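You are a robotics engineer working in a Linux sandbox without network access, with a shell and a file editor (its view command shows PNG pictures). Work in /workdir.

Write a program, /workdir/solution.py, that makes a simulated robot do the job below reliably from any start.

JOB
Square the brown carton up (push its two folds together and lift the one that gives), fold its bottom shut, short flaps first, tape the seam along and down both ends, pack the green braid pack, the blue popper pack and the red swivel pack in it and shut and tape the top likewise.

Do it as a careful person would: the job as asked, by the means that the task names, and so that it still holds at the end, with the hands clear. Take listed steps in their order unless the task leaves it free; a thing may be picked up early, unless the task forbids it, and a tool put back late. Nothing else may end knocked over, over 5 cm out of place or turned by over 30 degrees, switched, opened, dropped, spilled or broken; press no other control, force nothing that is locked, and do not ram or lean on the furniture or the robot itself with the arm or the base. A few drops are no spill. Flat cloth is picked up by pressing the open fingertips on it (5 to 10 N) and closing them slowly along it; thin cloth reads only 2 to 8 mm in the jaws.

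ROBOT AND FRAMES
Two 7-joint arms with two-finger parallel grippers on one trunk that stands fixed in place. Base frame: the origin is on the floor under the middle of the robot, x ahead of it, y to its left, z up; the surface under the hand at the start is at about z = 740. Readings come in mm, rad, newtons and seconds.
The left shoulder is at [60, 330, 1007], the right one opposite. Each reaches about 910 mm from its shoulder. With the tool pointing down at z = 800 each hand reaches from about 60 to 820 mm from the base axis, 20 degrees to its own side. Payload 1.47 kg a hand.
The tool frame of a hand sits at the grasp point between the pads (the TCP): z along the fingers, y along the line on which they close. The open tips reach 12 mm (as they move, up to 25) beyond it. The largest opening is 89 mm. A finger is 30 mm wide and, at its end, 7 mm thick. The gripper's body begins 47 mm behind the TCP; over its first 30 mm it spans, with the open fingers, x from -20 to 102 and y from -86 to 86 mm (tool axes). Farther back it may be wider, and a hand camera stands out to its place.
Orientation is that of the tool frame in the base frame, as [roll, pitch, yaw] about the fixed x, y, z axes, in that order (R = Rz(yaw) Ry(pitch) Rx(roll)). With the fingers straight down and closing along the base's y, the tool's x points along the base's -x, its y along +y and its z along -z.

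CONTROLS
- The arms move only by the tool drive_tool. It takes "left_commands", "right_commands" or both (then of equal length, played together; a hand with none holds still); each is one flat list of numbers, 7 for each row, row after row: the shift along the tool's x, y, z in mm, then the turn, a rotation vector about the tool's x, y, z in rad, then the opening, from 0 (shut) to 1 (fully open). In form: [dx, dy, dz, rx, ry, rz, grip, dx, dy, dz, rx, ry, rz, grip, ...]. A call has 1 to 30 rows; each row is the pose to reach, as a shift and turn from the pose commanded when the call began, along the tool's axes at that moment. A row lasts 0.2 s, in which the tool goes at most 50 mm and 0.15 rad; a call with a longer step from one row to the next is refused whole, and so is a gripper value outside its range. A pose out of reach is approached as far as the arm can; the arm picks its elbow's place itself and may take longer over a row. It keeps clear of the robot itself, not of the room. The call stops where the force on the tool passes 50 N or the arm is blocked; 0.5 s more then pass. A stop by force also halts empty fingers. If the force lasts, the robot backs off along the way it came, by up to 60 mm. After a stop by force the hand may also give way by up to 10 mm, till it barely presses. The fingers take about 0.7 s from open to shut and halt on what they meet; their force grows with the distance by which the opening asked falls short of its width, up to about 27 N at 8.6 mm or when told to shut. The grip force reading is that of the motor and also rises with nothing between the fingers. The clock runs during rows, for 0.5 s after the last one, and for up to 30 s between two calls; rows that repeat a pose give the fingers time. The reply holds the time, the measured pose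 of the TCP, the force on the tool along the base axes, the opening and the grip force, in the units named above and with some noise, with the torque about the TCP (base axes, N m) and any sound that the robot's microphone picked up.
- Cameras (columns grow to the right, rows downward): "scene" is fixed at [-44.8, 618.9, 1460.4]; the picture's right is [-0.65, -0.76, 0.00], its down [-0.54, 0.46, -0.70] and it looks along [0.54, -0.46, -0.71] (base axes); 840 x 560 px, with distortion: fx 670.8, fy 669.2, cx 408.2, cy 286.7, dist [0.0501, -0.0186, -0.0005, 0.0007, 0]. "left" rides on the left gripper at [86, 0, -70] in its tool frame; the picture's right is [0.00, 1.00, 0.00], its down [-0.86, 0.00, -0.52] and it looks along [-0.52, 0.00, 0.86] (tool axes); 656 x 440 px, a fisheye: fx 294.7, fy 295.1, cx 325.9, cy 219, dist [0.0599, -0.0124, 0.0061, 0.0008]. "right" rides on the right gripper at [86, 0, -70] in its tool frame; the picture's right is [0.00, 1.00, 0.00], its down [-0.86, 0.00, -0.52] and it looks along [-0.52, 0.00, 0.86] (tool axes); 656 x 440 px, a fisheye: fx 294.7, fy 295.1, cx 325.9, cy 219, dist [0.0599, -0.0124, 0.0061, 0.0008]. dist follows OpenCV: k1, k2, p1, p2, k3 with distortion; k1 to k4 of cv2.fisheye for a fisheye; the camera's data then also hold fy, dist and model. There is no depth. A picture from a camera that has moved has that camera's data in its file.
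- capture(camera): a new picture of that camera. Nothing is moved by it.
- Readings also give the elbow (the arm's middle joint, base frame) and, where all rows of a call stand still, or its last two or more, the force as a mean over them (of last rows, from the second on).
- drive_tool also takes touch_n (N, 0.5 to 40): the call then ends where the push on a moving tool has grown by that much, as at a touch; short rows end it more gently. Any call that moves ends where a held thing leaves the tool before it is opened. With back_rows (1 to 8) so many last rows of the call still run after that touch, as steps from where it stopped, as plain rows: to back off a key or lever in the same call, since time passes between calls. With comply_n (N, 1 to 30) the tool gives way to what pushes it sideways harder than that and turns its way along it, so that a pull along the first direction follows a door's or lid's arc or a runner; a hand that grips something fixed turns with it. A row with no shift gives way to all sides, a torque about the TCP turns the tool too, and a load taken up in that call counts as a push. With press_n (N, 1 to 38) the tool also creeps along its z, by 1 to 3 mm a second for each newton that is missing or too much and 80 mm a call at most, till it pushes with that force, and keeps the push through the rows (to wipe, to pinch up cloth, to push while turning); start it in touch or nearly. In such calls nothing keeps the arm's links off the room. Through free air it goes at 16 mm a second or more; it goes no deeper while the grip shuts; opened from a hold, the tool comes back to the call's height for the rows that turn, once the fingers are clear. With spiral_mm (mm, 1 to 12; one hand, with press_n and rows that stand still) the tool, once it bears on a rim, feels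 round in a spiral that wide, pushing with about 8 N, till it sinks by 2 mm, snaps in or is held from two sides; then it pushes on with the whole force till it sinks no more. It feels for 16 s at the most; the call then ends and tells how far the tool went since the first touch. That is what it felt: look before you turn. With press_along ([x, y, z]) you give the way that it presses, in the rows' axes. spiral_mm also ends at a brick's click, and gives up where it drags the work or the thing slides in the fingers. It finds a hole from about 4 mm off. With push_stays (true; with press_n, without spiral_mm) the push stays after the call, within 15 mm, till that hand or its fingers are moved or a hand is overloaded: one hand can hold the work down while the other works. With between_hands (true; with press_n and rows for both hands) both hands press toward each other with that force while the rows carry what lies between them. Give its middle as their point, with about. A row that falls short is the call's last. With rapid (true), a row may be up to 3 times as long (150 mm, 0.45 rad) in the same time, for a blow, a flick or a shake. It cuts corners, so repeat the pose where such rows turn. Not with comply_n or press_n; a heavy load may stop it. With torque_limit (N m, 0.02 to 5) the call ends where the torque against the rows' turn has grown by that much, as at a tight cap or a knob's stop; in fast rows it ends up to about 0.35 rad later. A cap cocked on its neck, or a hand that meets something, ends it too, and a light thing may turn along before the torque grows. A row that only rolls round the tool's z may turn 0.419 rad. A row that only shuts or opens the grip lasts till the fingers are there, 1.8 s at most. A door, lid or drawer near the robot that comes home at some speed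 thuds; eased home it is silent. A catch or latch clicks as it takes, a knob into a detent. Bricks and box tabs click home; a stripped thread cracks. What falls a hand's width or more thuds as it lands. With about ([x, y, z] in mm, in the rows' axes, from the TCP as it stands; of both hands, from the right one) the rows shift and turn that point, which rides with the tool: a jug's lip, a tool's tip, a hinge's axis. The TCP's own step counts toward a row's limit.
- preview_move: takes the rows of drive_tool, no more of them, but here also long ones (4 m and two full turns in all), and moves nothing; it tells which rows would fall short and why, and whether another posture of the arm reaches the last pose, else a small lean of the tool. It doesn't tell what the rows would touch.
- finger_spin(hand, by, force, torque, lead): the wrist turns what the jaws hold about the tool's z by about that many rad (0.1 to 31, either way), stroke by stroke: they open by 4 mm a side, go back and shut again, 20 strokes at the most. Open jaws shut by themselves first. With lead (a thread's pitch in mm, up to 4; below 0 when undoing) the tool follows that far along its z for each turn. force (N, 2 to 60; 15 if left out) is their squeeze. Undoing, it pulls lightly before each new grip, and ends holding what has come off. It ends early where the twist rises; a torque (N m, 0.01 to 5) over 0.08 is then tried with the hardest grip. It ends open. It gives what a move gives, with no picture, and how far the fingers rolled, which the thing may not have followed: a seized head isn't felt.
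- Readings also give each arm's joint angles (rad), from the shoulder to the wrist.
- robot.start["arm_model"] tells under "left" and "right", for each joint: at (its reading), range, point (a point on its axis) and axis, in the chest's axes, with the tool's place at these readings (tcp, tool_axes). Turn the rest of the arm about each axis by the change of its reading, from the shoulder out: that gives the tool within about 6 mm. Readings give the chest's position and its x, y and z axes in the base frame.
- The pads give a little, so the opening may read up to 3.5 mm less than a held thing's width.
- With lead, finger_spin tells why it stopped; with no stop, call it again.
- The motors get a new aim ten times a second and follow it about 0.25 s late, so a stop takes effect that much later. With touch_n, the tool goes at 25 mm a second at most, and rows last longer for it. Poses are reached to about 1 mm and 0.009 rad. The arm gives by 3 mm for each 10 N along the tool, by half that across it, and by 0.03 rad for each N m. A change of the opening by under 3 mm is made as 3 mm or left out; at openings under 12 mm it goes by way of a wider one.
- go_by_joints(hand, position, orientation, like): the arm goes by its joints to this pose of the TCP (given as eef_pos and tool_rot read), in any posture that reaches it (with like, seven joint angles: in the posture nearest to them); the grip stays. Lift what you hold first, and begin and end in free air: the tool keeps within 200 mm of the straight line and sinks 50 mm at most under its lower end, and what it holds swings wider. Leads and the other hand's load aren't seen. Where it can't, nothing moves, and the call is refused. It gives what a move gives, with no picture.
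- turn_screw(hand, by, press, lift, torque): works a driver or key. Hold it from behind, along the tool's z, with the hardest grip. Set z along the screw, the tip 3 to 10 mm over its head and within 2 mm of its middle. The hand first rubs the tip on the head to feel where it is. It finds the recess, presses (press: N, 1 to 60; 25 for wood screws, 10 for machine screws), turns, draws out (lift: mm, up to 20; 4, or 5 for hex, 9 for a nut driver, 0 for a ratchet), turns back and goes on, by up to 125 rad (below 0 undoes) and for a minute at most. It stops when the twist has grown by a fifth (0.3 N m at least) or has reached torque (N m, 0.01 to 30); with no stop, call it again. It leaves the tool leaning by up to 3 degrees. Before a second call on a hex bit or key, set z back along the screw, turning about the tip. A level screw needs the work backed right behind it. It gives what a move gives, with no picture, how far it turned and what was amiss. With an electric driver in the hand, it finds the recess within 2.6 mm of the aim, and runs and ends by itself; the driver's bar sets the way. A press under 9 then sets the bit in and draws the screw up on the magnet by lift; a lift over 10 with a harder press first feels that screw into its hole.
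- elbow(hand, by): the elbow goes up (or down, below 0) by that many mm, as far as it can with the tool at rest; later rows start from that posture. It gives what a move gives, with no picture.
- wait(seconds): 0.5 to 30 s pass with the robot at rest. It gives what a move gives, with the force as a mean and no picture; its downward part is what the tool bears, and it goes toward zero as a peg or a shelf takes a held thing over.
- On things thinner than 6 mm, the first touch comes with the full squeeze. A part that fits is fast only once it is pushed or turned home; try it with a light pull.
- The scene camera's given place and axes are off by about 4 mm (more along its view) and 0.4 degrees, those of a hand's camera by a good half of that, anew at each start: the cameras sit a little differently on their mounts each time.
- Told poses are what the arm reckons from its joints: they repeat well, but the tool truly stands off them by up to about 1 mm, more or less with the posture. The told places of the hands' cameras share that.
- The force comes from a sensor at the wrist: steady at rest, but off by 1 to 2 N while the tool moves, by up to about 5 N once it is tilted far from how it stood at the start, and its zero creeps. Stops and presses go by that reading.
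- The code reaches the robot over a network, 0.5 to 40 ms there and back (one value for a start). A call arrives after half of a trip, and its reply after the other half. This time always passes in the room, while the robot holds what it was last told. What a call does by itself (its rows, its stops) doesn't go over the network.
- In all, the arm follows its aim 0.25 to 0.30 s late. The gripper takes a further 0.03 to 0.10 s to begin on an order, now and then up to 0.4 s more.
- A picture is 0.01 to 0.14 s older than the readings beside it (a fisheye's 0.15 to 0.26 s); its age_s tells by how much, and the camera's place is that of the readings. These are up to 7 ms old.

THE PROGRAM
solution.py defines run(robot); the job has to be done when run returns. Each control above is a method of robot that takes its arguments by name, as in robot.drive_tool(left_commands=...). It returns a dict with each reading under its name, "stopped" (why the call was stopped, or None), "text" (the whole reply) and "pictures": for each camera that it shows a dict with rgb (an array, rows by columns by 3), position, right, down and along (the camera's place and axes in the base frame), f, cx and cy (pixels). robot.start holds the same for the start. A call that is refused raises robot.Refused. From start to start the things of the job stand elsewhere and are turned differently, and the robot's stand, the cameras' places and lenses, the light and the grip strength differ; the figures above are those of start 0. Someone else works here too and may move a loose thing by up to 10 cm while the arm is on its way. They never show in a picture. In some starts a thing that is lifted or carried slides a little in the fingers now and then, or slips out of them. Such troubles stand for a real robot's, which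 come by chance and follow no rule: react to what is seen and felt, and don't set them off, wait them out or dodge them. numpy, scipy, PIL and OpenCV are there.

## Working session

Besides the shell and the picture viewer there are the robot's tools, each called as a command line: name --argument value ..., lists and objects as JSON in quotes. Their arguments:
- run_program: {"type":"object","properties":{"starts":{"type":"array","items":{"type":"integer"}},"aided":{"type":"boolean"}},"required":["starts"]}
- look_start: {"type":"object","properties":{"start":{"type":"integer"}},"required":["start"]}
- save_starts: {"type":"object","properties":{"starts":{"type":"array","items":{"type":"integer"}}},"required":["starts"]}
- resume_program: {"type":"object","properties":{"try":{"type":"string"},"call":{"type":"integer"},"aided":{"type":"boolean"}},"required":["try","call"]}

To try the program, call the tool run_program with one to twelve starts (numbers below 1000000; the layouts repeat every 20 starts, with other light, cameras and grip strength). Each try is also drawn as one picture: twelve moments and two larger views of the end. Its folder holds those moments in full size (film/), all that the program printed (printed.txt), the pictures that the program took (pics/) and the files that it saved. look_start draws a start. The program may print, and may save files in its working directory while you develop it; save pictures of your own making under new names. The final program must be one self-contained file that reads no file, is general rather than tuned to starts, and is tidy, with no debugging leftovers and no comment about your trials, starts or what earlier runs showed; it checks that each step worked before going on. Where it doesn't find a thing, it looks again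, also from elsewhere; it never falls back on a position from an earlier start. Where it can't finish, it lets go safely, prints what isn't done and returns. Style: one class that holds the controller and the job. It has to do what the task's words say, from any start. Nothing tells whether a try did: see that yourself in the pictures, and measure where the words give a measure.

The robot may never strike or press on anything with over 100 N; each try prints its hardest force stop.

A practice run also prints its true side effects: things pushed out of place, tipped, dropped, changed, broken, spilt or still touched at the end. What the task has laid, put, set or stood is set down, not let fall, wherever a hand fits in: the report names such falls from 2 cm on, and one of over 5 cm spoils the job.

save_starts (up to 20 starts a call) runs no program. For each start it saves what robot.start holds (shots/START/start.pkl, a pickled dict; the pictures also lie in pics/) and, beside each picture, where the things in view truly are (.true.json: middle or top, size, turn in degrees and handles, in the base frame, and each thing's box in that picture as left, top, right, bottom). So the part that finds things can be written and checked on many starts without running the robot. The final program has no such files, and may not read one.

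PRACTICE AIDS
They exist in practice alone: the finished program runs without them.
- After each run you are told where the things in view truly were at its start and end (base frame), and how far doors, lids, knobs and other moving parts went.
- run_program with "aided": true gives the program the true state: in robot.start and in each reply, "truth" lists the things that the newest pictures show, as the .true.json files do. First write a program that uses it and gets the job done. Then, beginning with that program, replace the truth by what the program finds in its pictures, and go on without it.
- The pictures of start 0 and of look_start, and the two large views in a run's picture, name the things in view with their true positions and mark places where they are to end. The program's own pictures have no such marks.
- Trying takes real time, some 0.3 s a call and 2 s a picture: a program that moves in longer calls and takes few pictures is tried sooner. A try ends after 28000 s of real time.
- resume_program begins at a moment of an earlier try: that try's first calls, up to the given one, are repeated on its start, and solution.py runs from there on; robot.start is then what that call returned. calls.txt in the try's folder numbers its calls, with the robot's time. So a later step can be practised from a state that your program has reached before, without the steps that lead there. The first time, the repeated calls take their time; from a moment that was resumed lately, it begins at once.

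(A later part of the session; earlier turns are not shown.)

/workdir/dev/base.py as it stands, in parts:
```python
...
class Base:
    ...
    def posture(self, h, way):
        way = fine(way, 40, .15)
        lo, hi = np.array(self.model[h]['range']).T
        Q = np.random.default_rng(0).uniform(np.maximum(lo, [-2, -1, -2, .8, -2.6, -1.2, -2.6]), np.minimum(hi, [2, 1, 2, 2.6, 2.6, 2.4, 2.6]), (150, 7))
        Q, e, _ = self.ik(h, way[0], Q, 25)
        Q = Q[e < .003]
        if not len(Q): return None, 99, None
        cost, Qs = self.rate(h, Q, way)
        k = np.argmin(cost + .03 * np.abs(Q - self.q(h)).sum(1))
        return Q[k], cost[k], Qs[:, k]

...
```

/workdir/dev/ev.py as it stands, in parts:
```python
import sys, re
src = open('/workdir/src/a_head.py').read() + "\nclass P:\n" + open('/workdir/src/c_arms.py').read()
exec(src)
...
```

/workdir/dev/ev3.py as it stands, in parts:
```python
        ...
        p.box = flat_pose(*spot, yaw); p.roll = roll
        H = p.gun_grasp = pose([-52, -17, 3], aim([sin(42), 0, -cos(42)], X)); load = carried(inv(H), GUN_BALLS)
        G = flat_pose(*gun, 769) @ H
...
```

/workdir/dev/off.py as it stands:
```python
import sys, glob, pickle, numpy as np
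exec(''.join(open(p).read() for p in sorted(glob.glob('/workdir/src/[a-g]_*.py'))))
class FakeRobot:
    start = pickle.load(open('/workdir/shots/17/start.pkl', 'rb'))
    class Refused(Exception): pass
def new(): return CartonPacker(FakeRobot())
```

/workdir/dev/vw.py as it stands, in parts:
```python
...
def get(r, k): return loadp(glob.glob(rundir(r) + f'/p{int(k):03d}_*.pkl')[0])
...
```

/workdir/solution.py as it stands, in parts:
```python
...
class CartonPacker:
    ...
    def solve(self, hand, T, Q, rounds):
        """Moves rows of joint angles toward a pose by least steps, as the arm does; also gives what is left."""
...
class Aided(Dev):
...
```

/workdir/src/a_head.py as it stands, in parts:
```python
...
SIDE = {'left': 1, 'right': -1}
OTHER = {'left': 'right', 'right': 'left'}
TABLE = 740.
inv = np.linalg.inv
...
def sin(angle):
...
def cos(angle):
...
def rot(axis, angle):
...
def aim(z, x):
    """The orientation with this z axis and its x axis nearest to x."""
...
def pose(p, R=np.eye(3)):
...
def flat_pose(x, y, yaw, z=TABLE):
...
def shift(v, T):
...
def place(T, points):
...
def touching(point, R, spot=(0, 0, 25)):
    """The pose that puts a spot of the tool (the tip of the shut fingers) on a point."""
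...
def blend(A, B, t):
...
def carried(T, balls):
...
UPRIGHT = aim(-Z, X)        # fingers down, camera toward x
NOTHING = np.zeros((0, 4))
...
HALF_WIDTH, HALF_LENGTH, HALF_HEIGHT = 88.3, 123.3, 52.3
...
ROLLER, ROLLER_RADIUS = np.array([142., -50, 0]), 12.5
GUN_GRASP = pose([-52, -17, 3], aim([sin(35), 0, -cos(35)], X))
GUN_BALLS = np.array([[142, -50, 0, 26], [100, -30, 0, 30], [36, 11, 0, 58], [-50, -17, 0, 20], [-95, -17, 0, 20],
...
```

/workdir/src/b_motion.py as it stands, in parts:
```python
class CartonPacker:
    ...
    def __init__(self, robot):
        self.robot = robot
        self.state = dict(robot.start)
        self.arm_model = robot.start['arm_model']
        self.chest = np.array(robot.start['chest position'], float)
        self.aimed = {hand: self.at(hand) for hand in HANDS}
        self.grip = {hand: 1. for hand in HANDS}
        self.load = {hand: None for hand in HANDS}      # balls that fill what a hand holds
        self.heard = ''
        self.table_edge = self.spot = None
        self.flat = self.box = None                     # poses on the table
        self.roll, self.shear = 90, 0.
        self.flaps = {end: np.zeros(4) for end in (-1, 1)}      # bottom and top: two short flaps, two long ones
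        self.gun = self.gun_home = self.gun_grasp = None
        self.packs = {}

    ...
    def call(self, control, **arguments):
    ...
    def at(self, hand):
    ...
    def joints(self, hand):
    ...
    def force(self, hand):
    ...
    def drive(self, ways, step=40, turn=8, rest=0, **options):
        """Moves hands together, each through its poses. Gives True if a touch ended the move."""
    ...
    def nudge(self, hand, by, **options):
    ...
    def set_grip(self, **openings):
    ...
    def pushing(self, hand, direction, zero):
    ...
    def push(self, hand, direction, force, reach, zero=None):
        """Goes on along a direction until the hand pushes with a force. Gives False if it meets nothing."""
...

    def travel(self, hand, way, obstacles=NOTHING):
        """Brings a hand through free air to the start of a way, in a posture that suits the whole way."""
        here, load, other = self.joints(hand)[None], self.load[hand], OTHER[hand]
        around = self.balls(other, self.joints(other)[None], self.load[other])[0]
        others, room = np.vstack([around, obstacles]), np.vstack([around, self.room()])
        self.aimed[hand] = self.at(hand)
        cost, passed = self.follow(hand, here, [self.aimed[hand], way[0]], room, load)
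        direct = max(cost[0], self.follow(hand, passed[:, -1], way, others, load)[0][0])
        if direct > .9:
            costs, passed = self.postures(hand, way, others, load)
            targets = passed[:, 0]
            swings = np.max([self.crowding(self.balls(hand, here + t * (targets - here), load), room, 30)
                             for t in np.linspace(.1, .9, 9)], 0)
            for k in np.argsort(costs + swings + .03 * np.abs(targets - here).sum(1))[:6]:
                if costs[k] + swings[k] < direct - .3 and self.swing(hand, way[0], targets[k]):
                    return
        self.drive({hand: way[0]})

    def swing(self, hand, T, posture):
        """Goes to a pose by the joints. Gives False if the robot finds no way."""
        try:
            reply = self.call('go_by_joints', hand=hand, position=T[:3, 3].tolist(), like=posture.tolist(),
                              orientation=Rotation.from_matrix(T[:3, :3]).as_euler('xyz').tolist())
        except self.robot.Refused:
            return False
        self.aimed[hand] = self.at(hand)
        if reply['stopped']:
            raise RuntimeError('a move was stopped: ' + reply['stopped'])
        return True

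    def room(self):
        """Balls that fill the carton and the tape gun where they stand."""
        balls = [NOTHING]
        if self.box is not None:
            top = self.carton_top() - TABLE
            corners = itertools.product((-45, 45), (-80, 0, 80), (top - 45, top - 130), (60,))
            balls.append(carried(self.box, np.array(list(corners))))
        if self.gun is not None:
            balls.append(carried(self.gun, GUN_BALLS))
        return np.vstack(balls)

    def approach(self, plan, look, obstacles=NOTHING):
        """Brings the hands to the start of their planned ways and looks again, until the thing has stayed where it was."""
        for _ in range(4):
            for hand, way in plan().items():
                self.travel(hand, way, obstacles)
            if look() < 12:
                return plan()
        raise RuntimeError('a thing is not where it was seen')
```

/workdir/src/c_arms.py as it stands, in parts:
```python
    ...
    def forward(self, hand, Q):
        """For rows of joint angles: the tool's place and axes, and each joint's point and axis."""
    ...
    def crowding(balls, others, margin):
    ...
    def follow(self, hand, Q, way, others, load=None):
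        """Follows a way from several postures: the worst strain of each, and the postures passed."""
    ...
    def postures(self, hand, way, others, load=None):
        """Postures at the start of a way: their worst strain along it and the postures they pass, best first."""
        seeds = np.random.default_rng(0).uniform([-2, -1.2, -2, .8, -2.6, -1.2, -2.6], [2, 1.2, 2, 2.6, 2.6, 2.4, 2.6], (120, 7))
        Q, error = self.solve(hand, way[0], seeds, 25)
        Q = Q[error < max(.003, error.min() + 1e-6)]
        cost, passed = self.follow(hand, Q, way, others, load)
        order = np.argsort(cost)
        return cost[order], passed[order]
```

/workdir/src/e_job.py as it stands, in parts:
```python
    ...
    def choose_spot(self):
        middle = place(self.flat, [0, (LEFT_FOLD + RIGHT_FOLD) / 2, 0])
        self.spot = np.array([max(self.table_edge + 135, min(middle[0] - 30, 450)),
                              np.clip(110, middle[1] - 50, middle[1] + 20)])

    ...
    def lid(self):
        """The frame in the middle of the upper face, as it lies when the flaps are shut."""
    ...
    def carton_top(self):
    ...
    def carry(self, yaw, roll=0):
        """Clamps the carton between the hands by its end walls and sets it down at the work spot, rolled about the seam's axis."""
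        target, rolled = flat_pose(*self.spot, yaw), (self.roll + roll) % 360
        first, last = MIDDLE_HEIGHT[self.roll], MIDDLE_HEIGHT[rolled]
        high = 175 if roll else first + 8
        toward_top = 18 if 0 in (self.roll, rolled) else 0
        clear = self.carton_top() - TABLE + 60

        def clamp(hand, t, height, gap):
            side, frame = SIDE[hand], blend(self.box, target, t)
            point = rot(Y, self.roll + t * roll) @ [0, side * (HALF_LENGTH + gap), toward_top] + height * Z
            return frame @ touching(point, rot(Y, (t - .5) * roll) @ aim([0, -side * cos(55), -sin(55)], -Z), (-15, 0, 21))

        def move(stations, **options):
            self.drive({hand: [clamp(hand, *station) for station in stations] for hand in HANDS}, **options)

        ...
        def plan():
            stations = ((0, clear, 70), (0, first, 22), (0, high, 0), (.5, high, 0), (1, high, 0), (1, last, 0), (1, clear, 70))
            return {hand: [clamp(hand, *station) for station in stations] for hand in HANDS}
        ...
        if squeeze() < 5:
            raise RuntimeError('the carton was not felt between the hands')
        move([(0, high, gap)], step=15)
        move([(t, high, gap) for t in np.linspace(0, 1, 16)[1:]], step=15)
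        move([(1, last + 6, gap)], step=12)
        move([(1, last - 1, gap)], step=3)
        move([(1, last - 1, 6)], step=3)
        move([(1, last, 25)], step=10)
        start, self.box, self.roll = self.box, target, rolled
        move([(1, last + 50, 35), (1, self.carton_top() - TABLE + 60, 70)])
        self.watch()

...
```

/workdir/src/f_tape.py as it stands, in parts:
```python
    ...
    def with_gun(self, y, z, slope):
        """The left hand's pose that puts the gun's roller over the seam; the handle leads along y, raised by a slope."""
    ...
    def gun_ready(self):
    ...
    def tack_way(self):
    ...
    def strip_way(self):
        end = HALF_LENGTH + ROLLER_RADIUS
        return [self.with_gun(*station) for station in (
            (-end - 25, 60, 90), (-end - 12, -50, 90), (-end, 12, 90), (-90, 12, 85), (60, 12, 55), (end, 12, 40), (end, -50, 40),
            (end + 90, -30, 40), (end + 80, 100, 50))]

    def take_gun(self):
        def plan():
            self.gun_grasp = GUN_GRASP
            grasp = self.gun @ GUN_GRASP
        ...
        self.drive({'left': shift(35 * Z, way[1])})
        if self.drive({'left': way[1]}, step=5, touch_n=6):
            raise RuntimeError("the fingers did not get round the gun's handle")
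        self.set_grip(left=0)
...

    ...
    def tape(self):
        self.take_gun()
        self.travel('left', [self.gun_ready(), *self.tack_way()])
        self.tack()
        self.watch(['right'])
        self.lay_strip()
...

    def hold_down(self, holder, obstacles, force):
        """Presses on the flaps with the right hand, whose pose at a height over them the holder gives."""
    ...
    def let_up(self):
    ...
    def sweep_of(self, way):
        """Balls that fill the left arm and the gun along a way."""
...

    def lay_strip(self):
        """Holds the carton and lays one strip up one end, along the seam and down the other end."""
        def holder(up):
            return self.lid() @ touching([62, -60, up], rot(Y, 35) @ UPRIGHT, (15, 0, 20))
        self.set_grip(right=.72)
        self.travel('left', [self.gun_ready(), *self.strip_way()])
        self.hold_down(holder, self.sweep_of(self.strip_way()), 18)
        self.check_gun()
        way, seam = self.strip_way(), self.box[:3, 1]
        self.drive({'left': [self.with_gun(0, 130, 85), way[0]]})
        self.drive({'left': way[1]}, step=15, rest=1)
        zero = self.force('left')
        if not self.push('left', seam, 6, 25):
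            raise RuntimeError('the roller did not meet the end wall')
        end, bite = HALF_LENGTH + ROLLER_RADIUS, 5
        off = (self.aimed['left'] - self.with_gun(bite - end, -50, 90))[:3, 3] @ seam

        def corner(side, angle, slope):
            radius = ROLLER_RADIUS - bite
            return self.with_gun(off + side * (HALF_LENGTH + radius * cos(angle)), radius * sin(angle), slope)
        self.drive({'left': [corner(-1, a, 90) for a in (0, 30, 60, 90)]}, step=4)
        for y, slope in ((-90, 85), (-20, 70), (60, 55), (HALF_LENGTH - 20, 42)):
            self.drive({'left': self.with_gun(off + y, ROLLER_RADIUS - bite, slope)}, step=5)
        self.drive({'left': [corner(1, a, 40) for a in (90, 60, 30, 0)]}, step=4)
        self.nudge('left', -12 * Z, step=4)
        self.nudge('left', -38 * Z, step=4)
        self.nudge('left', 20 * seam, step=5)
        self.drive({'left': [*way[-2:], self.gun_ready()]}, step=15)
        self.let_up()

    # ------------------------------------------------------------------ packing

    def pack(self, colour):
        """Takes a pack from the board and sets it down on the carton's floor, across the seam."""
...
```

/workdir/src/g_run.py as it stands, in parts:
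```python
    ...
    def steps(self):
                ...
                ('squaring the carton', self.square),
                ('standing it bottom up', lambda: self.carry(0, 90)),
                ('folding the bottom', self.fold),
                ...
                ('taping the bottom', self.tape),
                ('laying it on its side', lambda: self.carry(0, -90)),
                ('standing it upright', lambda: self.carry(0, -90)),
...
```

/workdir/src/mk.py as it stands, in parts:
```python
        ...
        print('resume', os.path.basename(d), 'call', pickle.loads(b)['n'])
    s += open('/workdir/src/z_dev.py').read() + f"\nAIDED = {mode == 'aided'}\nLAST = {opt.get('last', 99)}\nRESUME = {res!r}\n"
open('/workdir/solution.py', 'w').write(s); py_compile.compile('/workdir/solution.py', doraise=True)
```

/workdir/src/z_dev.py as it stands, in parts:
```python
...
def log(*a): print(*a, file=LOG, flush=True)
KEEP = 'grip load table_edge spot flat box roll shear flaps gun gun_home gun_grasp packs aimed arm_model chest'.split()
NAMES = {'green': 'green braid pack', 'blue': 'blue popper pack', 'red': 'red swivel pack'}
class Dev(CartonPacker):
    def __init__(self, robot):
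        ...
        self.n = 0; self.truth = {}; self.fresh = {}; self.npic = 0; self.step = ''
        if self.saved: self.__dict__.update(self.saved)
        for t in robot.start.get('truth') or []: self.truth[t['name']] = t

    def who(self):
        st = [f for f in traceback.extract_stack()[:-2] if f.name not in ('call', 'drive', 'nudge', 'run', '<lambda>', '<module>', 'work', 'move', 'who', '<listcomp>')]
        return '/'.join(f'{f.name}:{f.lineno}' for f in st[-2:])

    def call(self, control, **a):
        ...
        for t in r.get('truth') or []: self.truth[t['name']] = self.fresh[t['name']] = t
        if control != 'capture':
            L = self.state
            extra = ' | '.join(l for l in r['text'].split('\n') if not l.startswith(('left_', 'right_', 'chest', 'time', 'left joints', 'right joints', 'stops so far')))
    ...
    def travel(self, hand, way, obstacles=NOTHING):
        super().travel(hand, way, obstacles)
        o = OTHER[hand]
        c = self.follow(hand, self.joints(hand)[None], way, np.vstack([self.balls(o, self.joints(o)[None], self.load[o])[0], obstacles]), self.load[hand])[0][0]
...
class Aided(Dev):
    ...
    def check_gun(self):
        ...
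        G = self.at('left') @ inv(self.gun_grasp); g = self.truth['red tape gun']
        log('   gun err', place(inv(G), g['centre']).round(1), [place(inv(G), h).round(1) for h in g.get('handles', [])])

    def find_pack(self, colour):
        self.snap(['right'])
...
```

```bash
cd /workdir/src; python3 - <<'E'
import re
def sub(f, a, b, n=1):
    s = open(f).read(); assert a in s, (f, a); open(f, 'w').write(s.replace(a, b) if n == 0 else s.replace(a, b, n))
def between(f, a, b, new):
    s = open(f).read(); i = s.index(a); j = s.index(b, i) if b else len(s); open(f, 'w').write(s[:i] + new + s[j:])
sub('a_head.py', 'aim([sin(35), 0, -cos(35)], X))', 'aim([sin(42), 0, -cos(42)], X))')
between('b_motion.py', '    def travel(', '    def approach(', '''    def travel(self, hand, way, obstacles=NOTHING):
        """Brings a hand through free air to the start of a way, in a posture that suits the whole way."""
        load, other = self.load[hand], OTHER[hand]
        around = self.balls(other, self.joints(other)[None], self.load[other])[0]
        others = np.vstack([around, obstacles])
        for attempt in range(3):
            here, self.aimed[hand] = self.joints(hand)[None], self.at(hand)
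            cost, passed = self.follow(hand, here, [self.aimed[hand], way[0]], around, load)
            direct = max(cost[0] + self.hazard(hand, passed[0], around).max(), self.follow(hand, passed[:, -1], way, others, load)[0][0])
            if direct < .8:
                break
            costs, passed = self.postures(hand, way, others, load)
            targets = passed[:, 0]
            costs += np.max([self.hazard(hand, here + t * (targets - here), around) for t in np.linspace(.05, .95, 16)], 0)
            best = np.argsort(costs + .05 * np.abs(targets - here).sum(1))[min(attempt, len(costs) - 1)]
            if costs[best] > direct - .2 or self.swing(hand, targets[best]):
                break
        self.drive({hand: way[0]})

    def swing(self, hand, posture):
        """Goes to a posture along the straight line of the joints. Gives False if the robot refuses."""
        here = self.joints(hand)
        for t in np.linspace(0, 1, int(np.abs(posture - here).max()) + 2)[1:]:
            like = here + t * (posture - here)
            (p,), (R,) = self.forward(hand, like[None])[:2]
            try:
                reply = self.call('go_by_joints', hand=hand, position=p.tolist(), like=like.tolist(),
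                                  orientation=Rotation.from_matrix(R).as_euler('xyz').tolist())
            except self.robot.Refused:
                return False
            self.aimed[hand] = self.at(hand)
            if reply['stopped']:
                raise RuntimeError('a move was stopped: ' + reply['stopped'])
        return True

    def hazard(self, hand, Q, around):
        """How near postures in free air come to the other arm, the table, the things on it and the leaflet behind them."""
        balls, things = self.balls(hand, Q, self.load[hand]), [around]
        if self.box is not None:
            top = self.carton_top() - TABLE
            things.append(carried(self.box, np.array(list(itertools.product((-50, 50), (-85, 0, 85), (top - 45, top - 110), (55,))))))
        x, z, radius = balls[..., 0], balls[..., 2], balls[..., 3]
        leaflet = np.minimum(x + radius - self.back - .3 * (z - TABLE), 1040 - z + radius)
        low = np.maximum(TABLE + 90 - z + radius, leaflet).max(1)
        far = np.maximum(np.abs(balls[..., 1]) - 750, np.maximum(-x - 100, z - 1550)).max(1)
        return 3 * self.crowding(balls, np.vstack(things), 15) + np.maximum(np.maximum(low, far), 0) / 10

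''')
sub('b_motion.py', "self.table_edge = self.spot = None", "self.table_edge = self.spot = None\n        self.back = 700.                                # the table is free up to this x")
sub('c_arms.py', "(120, 7))\n", "(150, 7))\n        seeds[:40] = self.joints(hand) + (seeds[:40] - seeds.mean(0)) / 2\n")
sub('e_job.py', "        self.spot = np.array([max(", "        self.back = middle[0] + 150\n        self.spot = np.array([max(")
between('e_job.py', "        def clamp(hand, t, height, gap):", "        def move(", '''        def clamp(hand, t, height, gap, slant=None):
            side, frame = SIDE[hand], blend(self.box, target, t)
            point = rot(Y, begun + t * roll) @ [0, side * (HALF_LENGTH + gap), toward_top] + height * Z
            R = rot(Y, (t - .5) * roll if slant is None else slant) @ aim([0, -side * cos(55), -sin(55)], -Z)
            return frame @ touching(point, R, (-15, 0, 21))

''')
sub('e_job.py', "target, rolled = flat_pose(*self.spot, yaw), (self.roll + roll) % 360", "target, begun, rolled = flat_pose(*self.spot, yaw), self.roll, (self.roll + roll) % 360")
sub('e_job.py', "stations = ((0, clear, 70), (0, first, 22), (0, high, 0), (.5, high, 0), (1, high, 0), (1, last, 0), (1, clear, 70))",
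  "stations = ((0, clear, 70, -25), (0, first, 22), (0, high, 0), (.5, high, 0), (1, high, 0), (1, last, 0), (1, 280, 70, 0))")
sub('e_job.py', '''        start, self.box, self.roll = self.box, target, rolled
        move([(1, last + 50, 35), (1, self.carton_top() - TABLE + 60, 70)])''', '''        self.box, self.roll = target, rolled
        move([(1, last + 40, 50), (1, self.carton_top() - TABLE + 60, 70, 0)])''')
sub('g_run.py', "self.carry(0, -90)", "self.carry(0, 90)", 0)
between('f_tape.py', "    def lay_strip(", "    # ------------------------------------------------------------------ packing", '''    def lay_strip(self):
        """Holds the carton and lays one strip up one end, along the seam and down the other end."""
        def holder(up):
            return self.lid() @ touching([62, -60, up], rot(Y, 35) @ UPRIGHT, (15, 0, 20))

        def offset(y, z, slope):
            return self.box[:3, :3].T @ (self.aimed['left'] - self.with_gun(y, z, slope))[:3, 3]
        self.set_grip(right=.72)
        self.travel('left', self.strip_way())
        self.hold_down(holder, self.sweep_of(self.strip_way()), 20)
        self.check_gun()
        way, seam, end, bite = self.strip_way(), self.box[:3, 1], HALF_LENGTH + ROLLER_RADIUS, 5
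        self.drive({'left': way[:2]})
        self.drive({'left': way[2]}, step=15, rest=1)
        zero = self.force('left')
        if not self.push('left', seam, 5.5, 35):
            raise RuntimeError('the roller did not meet the end wall')
        deep = offset(-end, -50, 90)[1]
        self.drive({'left': [self.with_gun(deep - end, -4, 90), self.with_gun(deep + 6 - end, 6, 90),
                             self.with_gun(-100, ROLLER_RADIUS - bite, 87)]}, step=4)
        for y, slope in ((-40, 73), (30, 58), (HALF_LENGTH - 20, 42), (HALF_LENGTH - 5, 40)):
            bite += np.clip(.7 * (7 - self.pushing('left', -Z, zero)), -4, 4)
            self.drive({'left': self.with_gun(y, ROLLER_RADIUS - bite, slope)}, step=5)
        self.drive({'left': [self.with_gun(end - 3, ROLLER_RADIUS - bite, 40), self.with_gun(end + 6, 2, 40),
                             self.with_gun(end + 6, -8, 40)]}, step=4, rest=1)
        if not self.push('left', -seam, 5.5, 30):
            raise RuntimeError('the roller did not meet the other end wall')
        self.nudge('left', -42 * Z, step=4)
        self.nudge('left', 25 * seam, step=5)
        self.drive({'left': way[-2:]}, step=15)
        self.let_up()

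''')
sub('f_tape.py', "            (-end - 25, 60, 90), (-end - 12, -50, 90),", "            (0, 110, 80), (-end - 25, 60, 90), (-end - 12, -50, 90),")
sub('f_tape.py', "(end + 80, 100, 50))]", "(end + 70, 100, 50))]")
sub('f_tape.py', "touch_n=6):\n            raise RuntimeError(\"the fingers did not get round the gun's", "touch_n=9):\n            raise RuntimeError(\"the fingers did not get round the gun's")
sub('f_tape.py', "        self.travel('left', [self.gun_ready(), *self.tack_way()])\n", "        self.travel('left', [self.gun_ready(), *self.tack_way()])\n        self.check_gun()\n")
sub('z_dev.py', "KEEP = 'grip load table_edge", "KEEP = 'grip load back table_edge")
sub('z_dev.py', "[place(inv(G), h).round(1) for h in g.get('handles', [])])", """[place(inv(G), h).round(1) for h in g.get('handles', [])])
        c, h = place(inv(G), g['centre']), place(inv(G), g['handles'][0])
        self.gun_grasp = inv(pose([c[0], 0, c[2]], rot(Y, np.degrees(np.arctan2(h[2] - c[2], c[0] - h[0]))))) @ self.gun_grasp""")
sub('z_dev.py', "if self.saved: self.__dict__.update(self.saved)", "if self.saved: self.__dict__.update(self.saved); self.back = self.saved.get('back', 622)")
sub('z_dev.py', "'move', 'who', '<listcomp>')]", "'move', 'who', '<listcomp>', '_run_code')]")
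sub('z_dev.py', "return '/'.join(f'{f.name}:{f.lineno}' for f in st[-2:])", "return '/'.join(f'{f.name[:12]}' for f in st[-2:]) + f':{st[-1].lineno}'")
sub('z_dev.py', "        if control != 'capture':\n", "        if control != 'capture' and (control != 'go_by_joints' or r['stopped']):\n")
sub('z_dev.py', "        super().travel(hand, way, obstacles)\n", "        n = self.n; super().travel(hand, way, obstacles)\n        if self.n > n + 1: log('   swung', hand, self.n - n - 1, np.degrees(self.joints(hand)).round().astype(int).tolist())\n")
E
cat > ../dev/ed.py <<'E'
import os
os.chdir('/workdir/src')
def sub(f, a, b, n=1):
    s = open(f).read(); assert a in s, (f, a); open(f, 'w').write(s.replace(a, b) if n == 0 else s.replace(a, b, n))
def between(f, a, b, new):
    s = open(f).read(); i = s.index(a); j = s.index(b, i) if b else len(s); open(f, 'w').write(s[:i] + new + s[j:])
E
./mk.py aided from=22:5
```

```text
resume 022_start17 call 120
```

resume_program --try "022_start17" --call 120 --aided true

```text
start 17: the program ran to its end; ended at 327 s after 56 calls; force stops 0; side effects: none; picture: runs/023_start17/film.png
truly, at the start (base frame, mm): brown carton middle [460.0, 193.0, 742.0], turned -82.0 degrees; green braid pack middle [383.0, -242.0, 769.0], turned 54.0 degrees; brown carton inside top [416.0, 188.0, 828.0], turned -82.0 degrees; blue popper pack middle [456.0, -295.0, 770.0], turned 54.0 degrees; red swivel pack middle [529.0, -347.0, 767.0], turned 54.0 degrees; order board middle [456.0, -295.0, 747.0], turned 54.0 degrees; brown carton right bottom flap middle [398.0, -22.0, 745.0], turned to -0.0 degrees (shut 90.0, open 0.0); brown carton left wall middle [455.0, 228.0, 749.0], turned to 2.0 degrees (shut 90.0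, open 0.0); brown carton left bottom flap middle [366.0, 216.0, 749.0], turned to 0.0 degrees (shut 90.0, open 0.0); brown carton front bottom flap middle [367.0, 181.0, 742.0], turned to 0.0 degrees (shut 90.0, open 0.0); brown carton right wall middle [487.0, -10.0, 745.0], turned to 2.0 degrees (shut 90.0, open 0.0); brown carton back bottom flap middle [389.0, 13.0, 752.0], turned to 0.0 degrees (shut 90.0, open 0.0); brown carton left top flap middle [544.0, 240.0, 749.0], turned to 0.0 degrees (shut 90.0, open 0.0); brown carton back wall middle [482.0, 25.0, 752.0], turned to 178.0 degrees (shut 90.0, open 0.0); brown carton front top flap middle [553.0, 206.0, 742.0], turned to 0.0 degrees (shut 90.0, open 0.0); brown carton back top flap middle [575.0, 38.0, 752.0], turned to 0.0 degrees (shut 90.0, open 0.0)
truly, at the end (base frame, mm): brown carton middle [367.0, 154.0, 876.0], turned -120.0 degrees; green braid pack middle [383.0, -242.0, 769.0], turned 54.0 degrees; brown carton inside top [442.0, 110.0, 921.0], turned -120.0 degrees; blue popper pack middle [456.0, -295.0, 770.0], turned 54.0 degrees; red swivel pack middle [529.0, -347.0, 767.0], turned 54.0 degrees; brown carton right bottom flap middle [402.0, 42.0, 923.0], turned to 89.8 degrees (shut 90.0, open 0.0); brown carton front bottom flap middle [404.0, 132.0, 927.0], turned to 90.1 degrees (shut 90.0, open 0.0); brown carton back bottom flap middle [479.0, 88.0, 927.0], turned to 90.0 degrees (shut 90.0, open 0.0); brown carton left bottom flap middle [481.0, 178.0, 923.0], turned to 89.8 degrees (shut 90.0, open 0.0); brown carton right wall middle [381.0, 4.0, 876.0], turned to 89.9 degrees (shut 90.0, open 0.0); brown carton back wall middle [517.0, 66.0, 876.0], turned to 90.1 degrees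 (shut 90.0, open 0.0); brown carton left wall middle [503.0, 215.0, 876.0], turned to 89.9 degrees (shut 90.0, open 0.0); brown carton right top flap middle [380.0, 5.0, 787.0], turned to -0.0 degrees (shut 90.0, open 0.0); brown carton front top flap middle [367.0, 153.0, 783.0], turned to 0.8 degrees (shut 90.0, open 0.0); brown carton back top flap middle [516.0, 67.0, 783.0], turned to 1.2 degrees (shut 90.0, open 0.0); brown carton left top flap middle [503.0, 215.0, 787.0], turned to -0.0 degrees (shut 90.0, open 0.0)
truly, parts that move: brown carton right bottom flap turns from 90 (shut) to 0 (open) degrees: -0 at the start, -0 to 122.2 on the way, 89.8 at the end; brown carton left wall turns from 90 (shut) to 0 (open) degrees: 2 at the start, 2 to 134 on the way, 89.9 at the end; brown carton left bottom flap turns from 90 (shut) to 0 (open) degrees: 0 at the start, 0 to 122.4 on the way, 89.8 at the end; brown carton front bottom flap turns from 90 (shut) to 0 (open) degrees: 0 at the start, -1.9 to 90.3 on the way, 90.1 at the end; brown carton right wall turns from 90 (shut) to 0 (open) degrees: 2 at the start, 2 to 134 on the way, 89.9 at the end; brown carton back bottom flap turns from 90 (shut) to 0 (open) degrees: 0 at the start, 0 to 90.3 on the way, 90 at the end; brown carton left top flap turns from 90 (shut) to 0 (open) degrees: 0 at the start, 0 to 0 on the way, -0 at the end; brown carton back wall turns from 90 (shut) to 0 (open) degrees: 178 at the start, 46 to 178 on the way, 90.1 at the end
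FAILED taping the bottom a move was stopped: out of reach
```

```bash
cd /workdir/dev; ./lg | cut -c1-170 | grep -v "travel:\|set_grip" | head -150
```

```text
== 5 taping the bottom call 120
   REFUSED go_by_joints it found no way there; nothing moved
   REFUSED go_by_joints it found no way there; nothing moved
   REFUSED go_by_joints it found no way there; nothing moved
   swung left 2 [-43, -38, 40, 168, 96, 19, -82]
   COST 216.1 left [-43, -38, 40, 168, 96, 19, -82]
126 256s dr tape/take_gun:638 L[409, 424, 808] f[0.2, 0.5, 0.6] o54  
127 258s dr tape/take_gun:639 L[409, 423, 773] f[0.1, 0.4, 0.6] o54  
129 260s dr tape/take_gun:646 L[410, 423, 803] f[0.3, 0.5, -3.7] o22  
130 263s dr tape/take_gun:647 L[410, 424, 1033] f[0.1, 0.6, -4.1] o22  
   gun err [ 1.5  0.  -0.4] [array([-92.4, -17.5,  -0.9])]
   gun err [-0.2  1.  -0.3] [array([-93.5, -16.4,  -0.4])]
   swung right 2 [92, 21, -69, 86, -140, -63, -42]
   box [442. 110.] -30.0 
139 277s dr tack/hold_down:678 R[406, 47, 1018] f[-0.5, 2.0, -0.5] o64  
140 280s dr tack/hold_down:680 R[406, 48, 960] f[0.1, 2.3, 5.8] o64 <w90 89,89,83,82 [367, 153, 876] -30/90> 
141 281s dr hold_down/push:221 R[406, 48, 957] f[0.1, 2.4, 7.7] o64 <w90 90,90,86,86 [367, 153, 876] -30/90> 
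142 282s dr hold_down/push:221 R[406, 48, 954] f[0.0, 2.3, 8.2] o64 <w90 90,90,89,88 [367, 153, 876] -30/90> 
143 283s dr hold_down/push:221 R[407, 48, 952] f[-0.7, 1.8, 10.9] o65 <w90 90,90,90,90 [367, 153, 876] -30/90> 
144 284s dr hold_down/push:221 R[407, 47, 952] f[-1.3, 1.4, 13.6] o66  
146 288s dr tape/tack:702 L[483, 189, 1133] f[0.0, 0.3, -3.2] o22  
147 290s dr tack/push:214 L[484, 189, 1119] f[-0.1, 0.3, -1.3] o22  heard: rip | stopped in row 8 (left hand): touch
148 291s dr tack/push:221 L[484, 190, 1118] f[0.4, 1.0, 3.7] o22  
149 295s dr tape/tack:705 L[530, 271, 1117] f[-0.4, 0.0, 3.4] o22  heard: rip, rip
150 296s dr tape/tack:706 L[531, 271, 1131] f[0.0, 0.2, -3.1] o22  
151 299s dr tape/tack:707 L[580, 358, 1238] f[-0.3, 0.3, -3.5] o22  heard: snap
152 300s dr tack/let_up:685 R[407, 48, 972] f[-0.4, 2.0, -0.8] o63  
153 302s dr tack/let_up:686 R[408, 46, 1081] f[-0.2, 2.1, -0.8] o63  
   swung right 5 [78, -16, 20, 139, 108, -57, -65]
   box [442. 111.] -30.0 
   REFUSED go_by_joints it found no way there; nothing moved
   REFUSED go_by_joints it found no way there; nothing moved
   REFUSED go_by_joints it found no way there; nothing moved
   swung left 2 [-23, -47, 28, 126, 54, 59, 147]
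   COST 6.2 left [-23, -47, 28, 126, 54, 59, 147]
   REFUSED go_by_joints it found no way there; nothing moved
   REFUSED go_by_joints it found no way there; nothing moved
   REFUSED go_by_joints it found no way there; nothing moved
FAILED taping the bottom a move was stopped: out of reach
FAILED taping the bottom a move was stopped: out of reach
```

```bash
cd /workdir/dev; sed -n '118,200p' ../runs/023_start17/calls.txt | tr '\n' ';' | cut -c1-1500; echo; cat > ev4.py <<'E'
from off import *
import vw
def state(r, k):
    d = vw.get(r, k); p = new(); p.state = d['state']; p.__dict__.update(d['me']); p.back = d['me'].get('back', 622); return p
deg = lambda q: np.degrees(q).round().astype(int).tolist()
if __name__ == '__main__':
  p = state(22, 24)
  print(deg(p.joints('left')), deg(p.joints('right')))
  grasp = p.gun @ GUN_GRASP; p.gun_grasp = GUN_GRASP
  way = [shift(130 * Z, grasp), grasp, shift(260 * Z, grasp), p.gun_ready()]
  around = p.balls('right', p.joints('right')[None])[0]
  costs, passed = p.postures('left', way, around); here = p.joints('left')[None]; T = passed[:, 0]
  hz = np.max([p.hazard('left', here + t * (T - here), around) for t in np.linspace(.05, .95, 16)], 0)
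  for k in np.argsort(costs + hz + .05 * np.abs(T - here).sum(1))[:8]:
    print(round(costs[k], 2), round(hz[k], 2), deg(T[k]), p.forward('left', here + np.linspace(0, 1, 5)[:, None] * (T[k] - here))[0].round().tolist())
  print(p.arm_model['left']['range'])
E
python3 ev4.py
```

```text
118 247.5 s drive_tool;119 247.5 s capture;120 247.6 s capture;121 248.5 s drive_tool;122 250.6 s go_by_joints;123 252.2 s go_by_joints;124 254.4 s drive_tool;125 254.5 s capture;126 255.7 s drive_tool;127 257.6 s drive_tool;128 258.9 s drive_tool;129 260.5 s drive_tool;130 263.4 s drive_tool;131 263.4 s capture;132 268.7 s drive_tool;133 268.7 s capture;134 269.8 s drive_tool;135 272.6 s go_by_joints;136 274.6 s go_by_joints;137 275.3 s drive_tool;138 275.3 s capture;139 276.7 s drive_tool;140 279.9 s drive_tool;141 281.0 s drive_tool;142 282.1 s drive_tool;143 283.2 s drive_tool;144 284.2 s drive_tool;145 285.7 s drive_tool;146 287.5 s drive_tool;147 289.6 s drive_tool;148 290.7 s drive_tool;149 295.0 s drive_tool;150 296.1 s drive_tool;151 298.8 s drive_tool;152 300.3 s drive_tool;153 302.0 s drive_tool;154 304.0 s go_by_joints;155 305.8 s go_by_joints;156 307.5 s go_by_joints;157 309.3 s go_by_joints;158 311.2 s go_by_joints;159 311.9 s drive_tool;160 311.9 s capture;161 312.9 s drive_tool;162 314.9 s go_by_joints;163 317.5 s go_by_joints;164 319.8 s drive_tool;165 322.1 s go_by_joints;166 325.9 s drive_tool;167 326.6 s drive_tool;

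[35, -23, -57, 118, 42, 94, -108] [39, -56, 29, 153, -27, 29, 59]
1.38 0.0 [-59, -50, 55, 169, 100, 34, -79] [[430.0, 325.0, 1144.0], [443.0, 268.0, 1173.0], [460.0, 240.0, 1140.0], [472.0, 285.0, 1033.0], [410.0, 424.0, 902.0]]
2.16 0.0 [-54, -45, 51, 168, 99, 29, -80] [[430.0, 325.0, 1144.0], [451.0, 271.0, 1165.0], [471.0, 249.0, 1128.0], [477.0, 296.0, 1025.0], [410.0, 424.0, 902.0]]
2.29 0.0 [-54, -45, 50, 168, 99, 28, -81] [[430.0, 325.0, 1144.0], [452.0, 272.0, 1163.0], [472.0, 251.0, 1126.0], [477.0, 297.0, 1023.0], [410.0, 424.0, 902.0]]
2.67 0.0 [-51, -42, 47, 168, 98, 25, -81] [[430.0, 325.0, 1144.0], [456.0, 273.0, 1159.0], [478.0, 255.0, 1119.0], [480.0, 302.0, 1019.0], [410.0, 424.0, 902.0]]
3.0 0.0 [-67, -62, 62, 170, 102, 47, -76] [[430.0, 325.0, 1144.0], [423.0, 262.0, 1194.0], [431.0, 217.0, 1169.0], [460.0, 258.0, 1050.0], [410.0, 424.0, 902.0]]
3.52 0.0 [-8, -30, -25, 176, -39, -10, 13] [[430.0, 325.0, 1144.0], [436.0, 400.0, 1008.0], [425.0, 470.0, 933.0], [421.0, 487.0, 908.0], [410.0, 424.0, 902.0]]
3.53 0.0 [-8, -30, -25, 177, -39, -9, 13] [[430.0, 325.0, 1144.0], [436.0, 399.0, 1008.0], [425.0, 469.0, 933.0], [421.0, 486.0, 908.0], [410.0, 424.0, 902.0]]
3.57 0.0 [-8, -30, -25, 177, -36, -9, 11] [[430.0, 325.0, 1144.0], [437.0, 396.0, 1010.0], [426.0, 465.0, 933.0], [421.0, 482.0, 907.0], [410.0, 424.0, 902.0]]
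[[-3.05433, 3.05433], [-2.02458, 2.05949], [-3.05433, 3.05433], [-0.05236, 3.15905], [-3.05433, 3.05433], [-1.65806, 3.10669], [-3.05433, 3.05433]]
```

```bash
cd /workdir/src; ./mk.py aided from=22:5; cat >> ../solution.py <<'E'

def run(robot):
    p = Aided(robot)
    deg = lambda q: np.degrees(q).round().astype(int).tolist()
    def go(hand, like):
        (t,), (R,) = p.forward(hand, like[None])[:2]
        try:
            r = p.call('go_by_joints', hand=hand, position=t.tolist(), like=like.tolist(), orientation=Rotation.from_matrix(R).as_euler('xyz').tolist())
            log('ok ', deg(like), deg(p.joints(hand) - like), t.round()); return True
        except robot.Refused as e:
            log('NO ', deg(like), t.round(), 'from', deg(p.joints(hand))); return False
    def walk(hand, target, n):
        here = p.joints(hand)
        for t in np.linspace(0, 1, n + 1)[1:]: go(hand, here + t * (np.radians(target) - here))
    def null(hand, T, j, d, n):
        q = p.joints(hand)
        for k in range(n):
            q = q.copy(); q[j] += np.radians(d); q = p.solve(hand, T, q[None], 20)[0][0]; go(hand, q)
    walk('left', [-59, -50, 55, 169, 100, 34, -79], 10)
    G = shift(130 * Z, p.gun @ GUN_GRASP)
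    null('left', G, 0, 25, 6)
    p.aimed['left'] = p.at('left')
    rows = []
    for T in (G, p.gun @ GUN_GRASP, shift([-150, 0, 0], G)):
        T = inv(p.aimed['left']) @ T; rows += [*T[:3, 3].tolist(), *Rotation.from_matrix(T[:3, :3]).as_rotvec().tolist(), .6]
    r = robot.preview_move(left_commands=rows); log(list(r), r['text'])
    r = robot.preview_move(left_commands=rows[:14]); log(list(r), r['text'])
    walk('left', [52, -23, -61, 105, 39, 60, 143], 3)
    walk('left', [-41, -84, 45, 123, 76, 78, 157], 8)
E
```

```text
resume 022_start17 call 120
```

resume_program --try "022_start17" --call 120 --aided true

```text
start 17: the program ran to its end; ended at 277 s after 29 calls; force stops 0; side effects: none; picture: runs/024_start17/film.png
truly, at the start (base frame, mm): brown carton middle [460.0, 193.0, 742.0], turned -82.0 degrees; green braid pack middle [383.0, -242.0, 769.0], turned 54.0 degrees; brown carton inside top [416.0, 188.0, 828.0], turned -82.0 degrees; blue popper pack middle [456.0, -295.0, 770.0], turned 54.0 degrees; red swivel pack middle [529.0, -347.0, 767.0], turned 54.0 degrees; order board middle [456.0, -295.0, 747.0], turned 54.0 degrees; brown carton right bottom flap middle [398.0, -22.0, 745.0], turned to -0.0 degrees (shut 90.0, open 0.0); brown carton left wall middle [455.0, 228.0, 749.0], turned to 2.0 degrees (shut 90.0, open 0.0); brown carton left bottom flap middle [366.0, 216.0, 749.0], turned to 0.0 degrees (shut 90.0, open 0.0); brown carton front bottom flap middle [367.0, 181.0, 742.0], turned to 0.0 degrees (shut 90.0, open 0.0); brown carton right wall middle [487.0, -10.0, 745.0], turned to 2.0 degrees (shut 90.0, open 0.0); brown carton back bottom flap middle [389.0, 13.0, 752.0], turned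 to 0.0 degrees (shut 90.0, open 0.0); brown carton left top flap middle [544.0, 240.0, 749.0], turned to 0.0 degrees (shut 90.0, open 0.0); brown carton back wall middle [482.0, 25.0, 752.0], turned to 178.0 degrees (shut 90.0, open 0.0); brown carton front top flap middle [553.0, 206.0, 742.0], turned to 0.0 degrees (shut 90.0, open 0.0); brown carton back top flap middle [575.0, 38.0, 752.0], turned to 0.0 degrees (shut 90.0, open 0.0)
truly, at the end (base frame, mm): brown carton middle [367.0, 153.0, 876.0], turned -120.0 degrees; green braid pack middle [383.0, -242.0, 769.0], turned 54.0 degrees; blue popper pack middle [456.0, -295.0, 770.0], turned 54.0 degrees; red swivel pack middle [529.0, -347.0, 767.0], turned 54.0 degrees; brown carton right bottom flap middle [402.0, 42.0, 925.0], turned to 87.4 degrees (shut 90.0, open 0.0); brown carton front bottom flap middle [396.0, 137.0, 955.0], turned to 50.1 degrees (shut 90.0, open 0.0); brown carton right wall middle [381.0, 4.0, 876.0], turned to 89.9 degrees (shut 90.0, open 0.0); brown carton back bottom flap middle [488.0, 83.0, 954.0], turned to 51.4 degrees (shut 90.0, open 0.0); brown carton left bottom flap middle [482.0, 178.0, 925.0], turned to 87.4 degrees (shut 90.0, open 0.0); brown carton right top flap middle [381.0, 4.0, 787.0], turned to -0.0 degrees (shut 90.0, open 0.0); brown carton back wall middle [517.0, 66.0, 876.0], turned to 90.1 degrees (shut 90.0, open 0.0); brown carton front top flap middle [367.0, 153.0, 783.0], turned to 0.7 degrees (shut 90.0, open 0.0); brown carton left wall middle [503.0, 215.0, 876.0], turned to 89.9 degrees (shut 90.0, open 0.0)
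truly, parts that move: brown carton right bottom flap turns from 90 (shut) to 0 (open) degrees: -0 at the start, -0 to 87.4 on the way, 87.4 at the end; brown carton left wall turns from 90 (shut) to 0 (open) degrees: 2 at the start, 2 to 89.9 on the way, 89.9 at the end; brown carton left bottom flap turns from 90 (shut) to 0 (open) degrees: 0 at the start, 0 to 87.4 on the way, 87.4 at the end; brown carton front bottom flap turns from 90 (shut) to 0 (open) degrees: 0 at the start, 0 to 50.1 on the way, 50.1 at the end; brown carton right wall turns from 90 (shut) to 0 (open) degrees: 2 at the start, 2 to 89.9 on the way, 89.9 at the end; brown carton back bottom flap turns from 90 (shut) to 0 (open) degrees: 0 at the start, 0 to 51.4 on the way, 51.4 at the end; brown carton left top flap turns from 90 (shut) to 0 (open) degrees: 0 at the start, 0 to 0 on the way, -0 at the end; brown carton back wall turns from 90 (shut) to 0 (open) degrees: 178 at the start, 90.1 to 178 on the way, 90.1 at the end
```

```bash
cd /workdir/dev; cat ../runs/024*/log.txt | grep -v REFUSED | cut -c1-700
```

```text
ok  [26, -25, -46, 123, 48, 88, -105] [0, 0, 0, 0, 0, 0, 0] [ 436.  300. 1160.]
ok  [16, -28, -35, 128, 53, 82, -102] [0, 0, 0, 0, 0, 0, 0] [ 441.  278. 1171.]
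ok  [7, -31, -24, 133, 59, 76, -99] [0, 0, 0, 0, 0, 0, 0] [ 446.  259. 1173.]
ok  [-2, -34, -12, 138, 65, 70, -96] [0, 0, 0, 0, 0, 0, 0] [ 452.  245. 1162.]
ok  [-12, -36, -1, 143, 71, 64, -94] [2, 0, -1, 0, 0, -1, 0] [ 460.  239. 1139.]
ok  [-21, -39, 10, 148, 77, 58, -91] [-2, 0, 1, 0, 0, 1, 0] [ 468.  246. 1103.]
ok  [-31, -42, 21, 154, 83, 52, -88] [3, 1, -2, 0, -1, -1, 0] [ 472.  268. 1057.]
ok  [-40, -45, 33, 159, 88, 46, -85] [3, 1, -2, 0, -1, -2, 1] [ 468.  306. 1004.]
ok  [-50, -47, 44, 164, 94, 40, -82] [1, 0, 0, 0, 0, -1, 0] [449. 360. 949.]
NO  [-59, -50, 55, 169, 100, 34, -79] [409. 424. 900.] from [-49, -47, 43, 164, 94, 39, -82]
ok  [-42, -37, 40, 168, 97, 18, -83] [2, 1, -2, 0, -1, -1, 0] [410. 424. 902.]
ok  [-31, -32, 29, 167, 97, 10, -86] [1, 0, -1, 0, 0, 0, 0] [410. 424. 902.]
ok  [-17, -29, 16, 166, 98, 3, -89] [-1, 0, 0, 0, 0, 0, 0] [410. 424. 902.]
ok  [-5, -27, 5, 165, 102, -2, -95] [-3, 0, 2, 0, -1, 1, 1] [410. 424. 902.]
ok  [-3, -27, 3, 164, 103, -3, -97] [-2, 0, 2, 1, -2, 1, 2] [410. 424. 902.]
ok  [-3, -27, 3, 164, 103, -3, -98] [-3, 0, 3, 1, -2, 1, 2] [410. 424. 902.]
['stopped', 'text', 'left hand would fall short', 'truth', 'pictures'] left hand would fall short: row 3 (row 3: the arm would meet the robot's body; short by 12.0 mm and 0.0 rad; another posture of the arm reaches the last pose)
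['stopped', 'text', 'every row is in reach', 'truth', 'pictures'] every row is in reach
ok  [13, -26, -17, 145, 81, 19, -16] [0, 0, 0, 0, 0, 0, -1] [ 542.  343. 1060.]
ok  [33, -24, -39, 125, 60, 39, 64] [-1, 0, 1, 0, 1, 0, 0] [ 581.  323. 1189.]
ok  [52, -23, -61, 105, 39, 60, 143] [1, 0, 0, 0, -1, 0, 1] [ 580.  360. 1240.]
ok  [41, -31, -48, 107, 43, 62, 145] [-3, 2, 1, 0, 2, 1, -1] [ 527.  342. 1312.]
ok  [29, -39, -35, 110, 48, 64, 147] [-2, 1, 1, 0, 1, 1, -1] [ 458.  316. 1383.]
ok  [17, -46, -21, 112, 52, 66, 149] [-2, 0, 0, 0, 1, 1, -1] [ 380.  272. 1436.]
ok  [6, -54, -8, 114, 57, 69, 150] [-1, 0, 0, 0, 0, 0, 0] [ 307.  206. 1459.]
ok  [-6, -61, 5, 116, 62, 71, 152] [0, 0, 0, 0, 0, 0, 0] [ 259.  122. 1444.]
ok  [-18, -69, 18, 119, 67, 73, 154] [1, 0, 0, 0, -1, -1, 0] [ 248.   35. 1389.]
ok  [-29, -76, 32, 121, 71, 76, 155] [8, 5, 2, 1, -7, -8, 3] [ 279.  -32. 1298.]
NO  [-41, -84, 45, 123, 76, 78, 157] [ 344.  -57. 1181.] from [-21, -72, 34, 122, 65, 68, 158]
```

```bash
cd /workdir/dev; cat > ev5.py <<'E'
from ev4 import *
p = state(22, 24)
for ok, q in (('ok', [-49,-47,43,164,94,39,-82]), ('NO', [-59,-50,55,169,100,34,-79]), ('ok', [-58,-58,32,155,53,54,-49]), ('ok', [-21,-72,34,122,65,68,158]), ('defl', [-29,-76,32,121,71,76,155]), ('NO', [-41,-84,45,123,76,78,157]), ('ok', [30,-96,-72,171,-78,28,-115]), ('ok', [-23,-47,28,126,54,59,147])):
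    P = p.forward('left', np.radians([q]))[2][0]; b = p.balls('left', np.radians([q]))[0]
    print(ok, 'elbow', P[3].round(), 'upper', P[2].round(), 'wrist', P[4].round(), P[5].round(), P[6].round())
for s in range(0, 20, 3):
    d = pickle.load(open(f'/workdir/shots/{s}/start.pkl', 'rb')); print(d['pictures']['scene']['position'], end=' ')
E
python3 ev5.py; ls ../runs/024*/film
```

```text
ok elbow [ -36.  165. 1235.] upper [ -80.  168. 1207.] wrist [ 254.  323. 1115.] [ 254.  323. 1115.] [ 340.  384. 1052.]
NO elbow [  -9.  132. 1218.] upper [ -55.  138. 1195.] wrist [ 244.  328. 1074.] [ 244.  328. 1074.] [ 310.  412. 1011.]
ok elbow [ -35.  125. 1200.] upper [ -72.  119. 1162.] wrist [ 237.  346. 1207.] [ 237.  346. 1207.] [ 326.  414. 1157.]
ok elbow [-177.  208. 1139.] upper [-200.  230. 1097.] wrist [  72.  104. 1364.] [  72.  104. 1364.] [ 183.   52. 1371.]
defl elbow [-166.  173. 1121.] upper [-188.  192. 1078.] wrist [  73.  103. 1369.] [  73.  103. 1369.] [ 186.   54. 1373.]
NO elbow [-132.  113. 1074.] upper [-160.  139. 1037.] wrist [ 130.   33. 1293.] [ 130.   33. 1293.] [ 2.480e+02 -1.000e+00  1.281e+03]
ok elbow [-169.  520.  992.] upper [-192.  476.  976.] wrist [ 171.  467. 1066.] [ 171.  467. 1066.] [ 278.  423. 1106.]
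ok elbow [ -98.  236. 1241.] upper [-137.  246. 1207.] wrist [ 233.  212. 1354.] [ 233.  212. 1354.] [ 352.  189. 1332.]
[ -44.8  618.9 1460.4] [-515.8 1233.1 2327. ] [ 218.1  753.5 1329.6] [ 215.9  518.7 1571.4] [  37.6  816.9 1747.5] [ 245.3  457.6 1543.7] [ -49.8 -302.9 1543.1] 00_248s.png
01_248s.png
02_261s.png
03_261s.png
04_261s.png
05_261s.png
06_275s.png
07_275s.png
08_275s.png
09_275s.png
10_277s.png
11_277s.png
```

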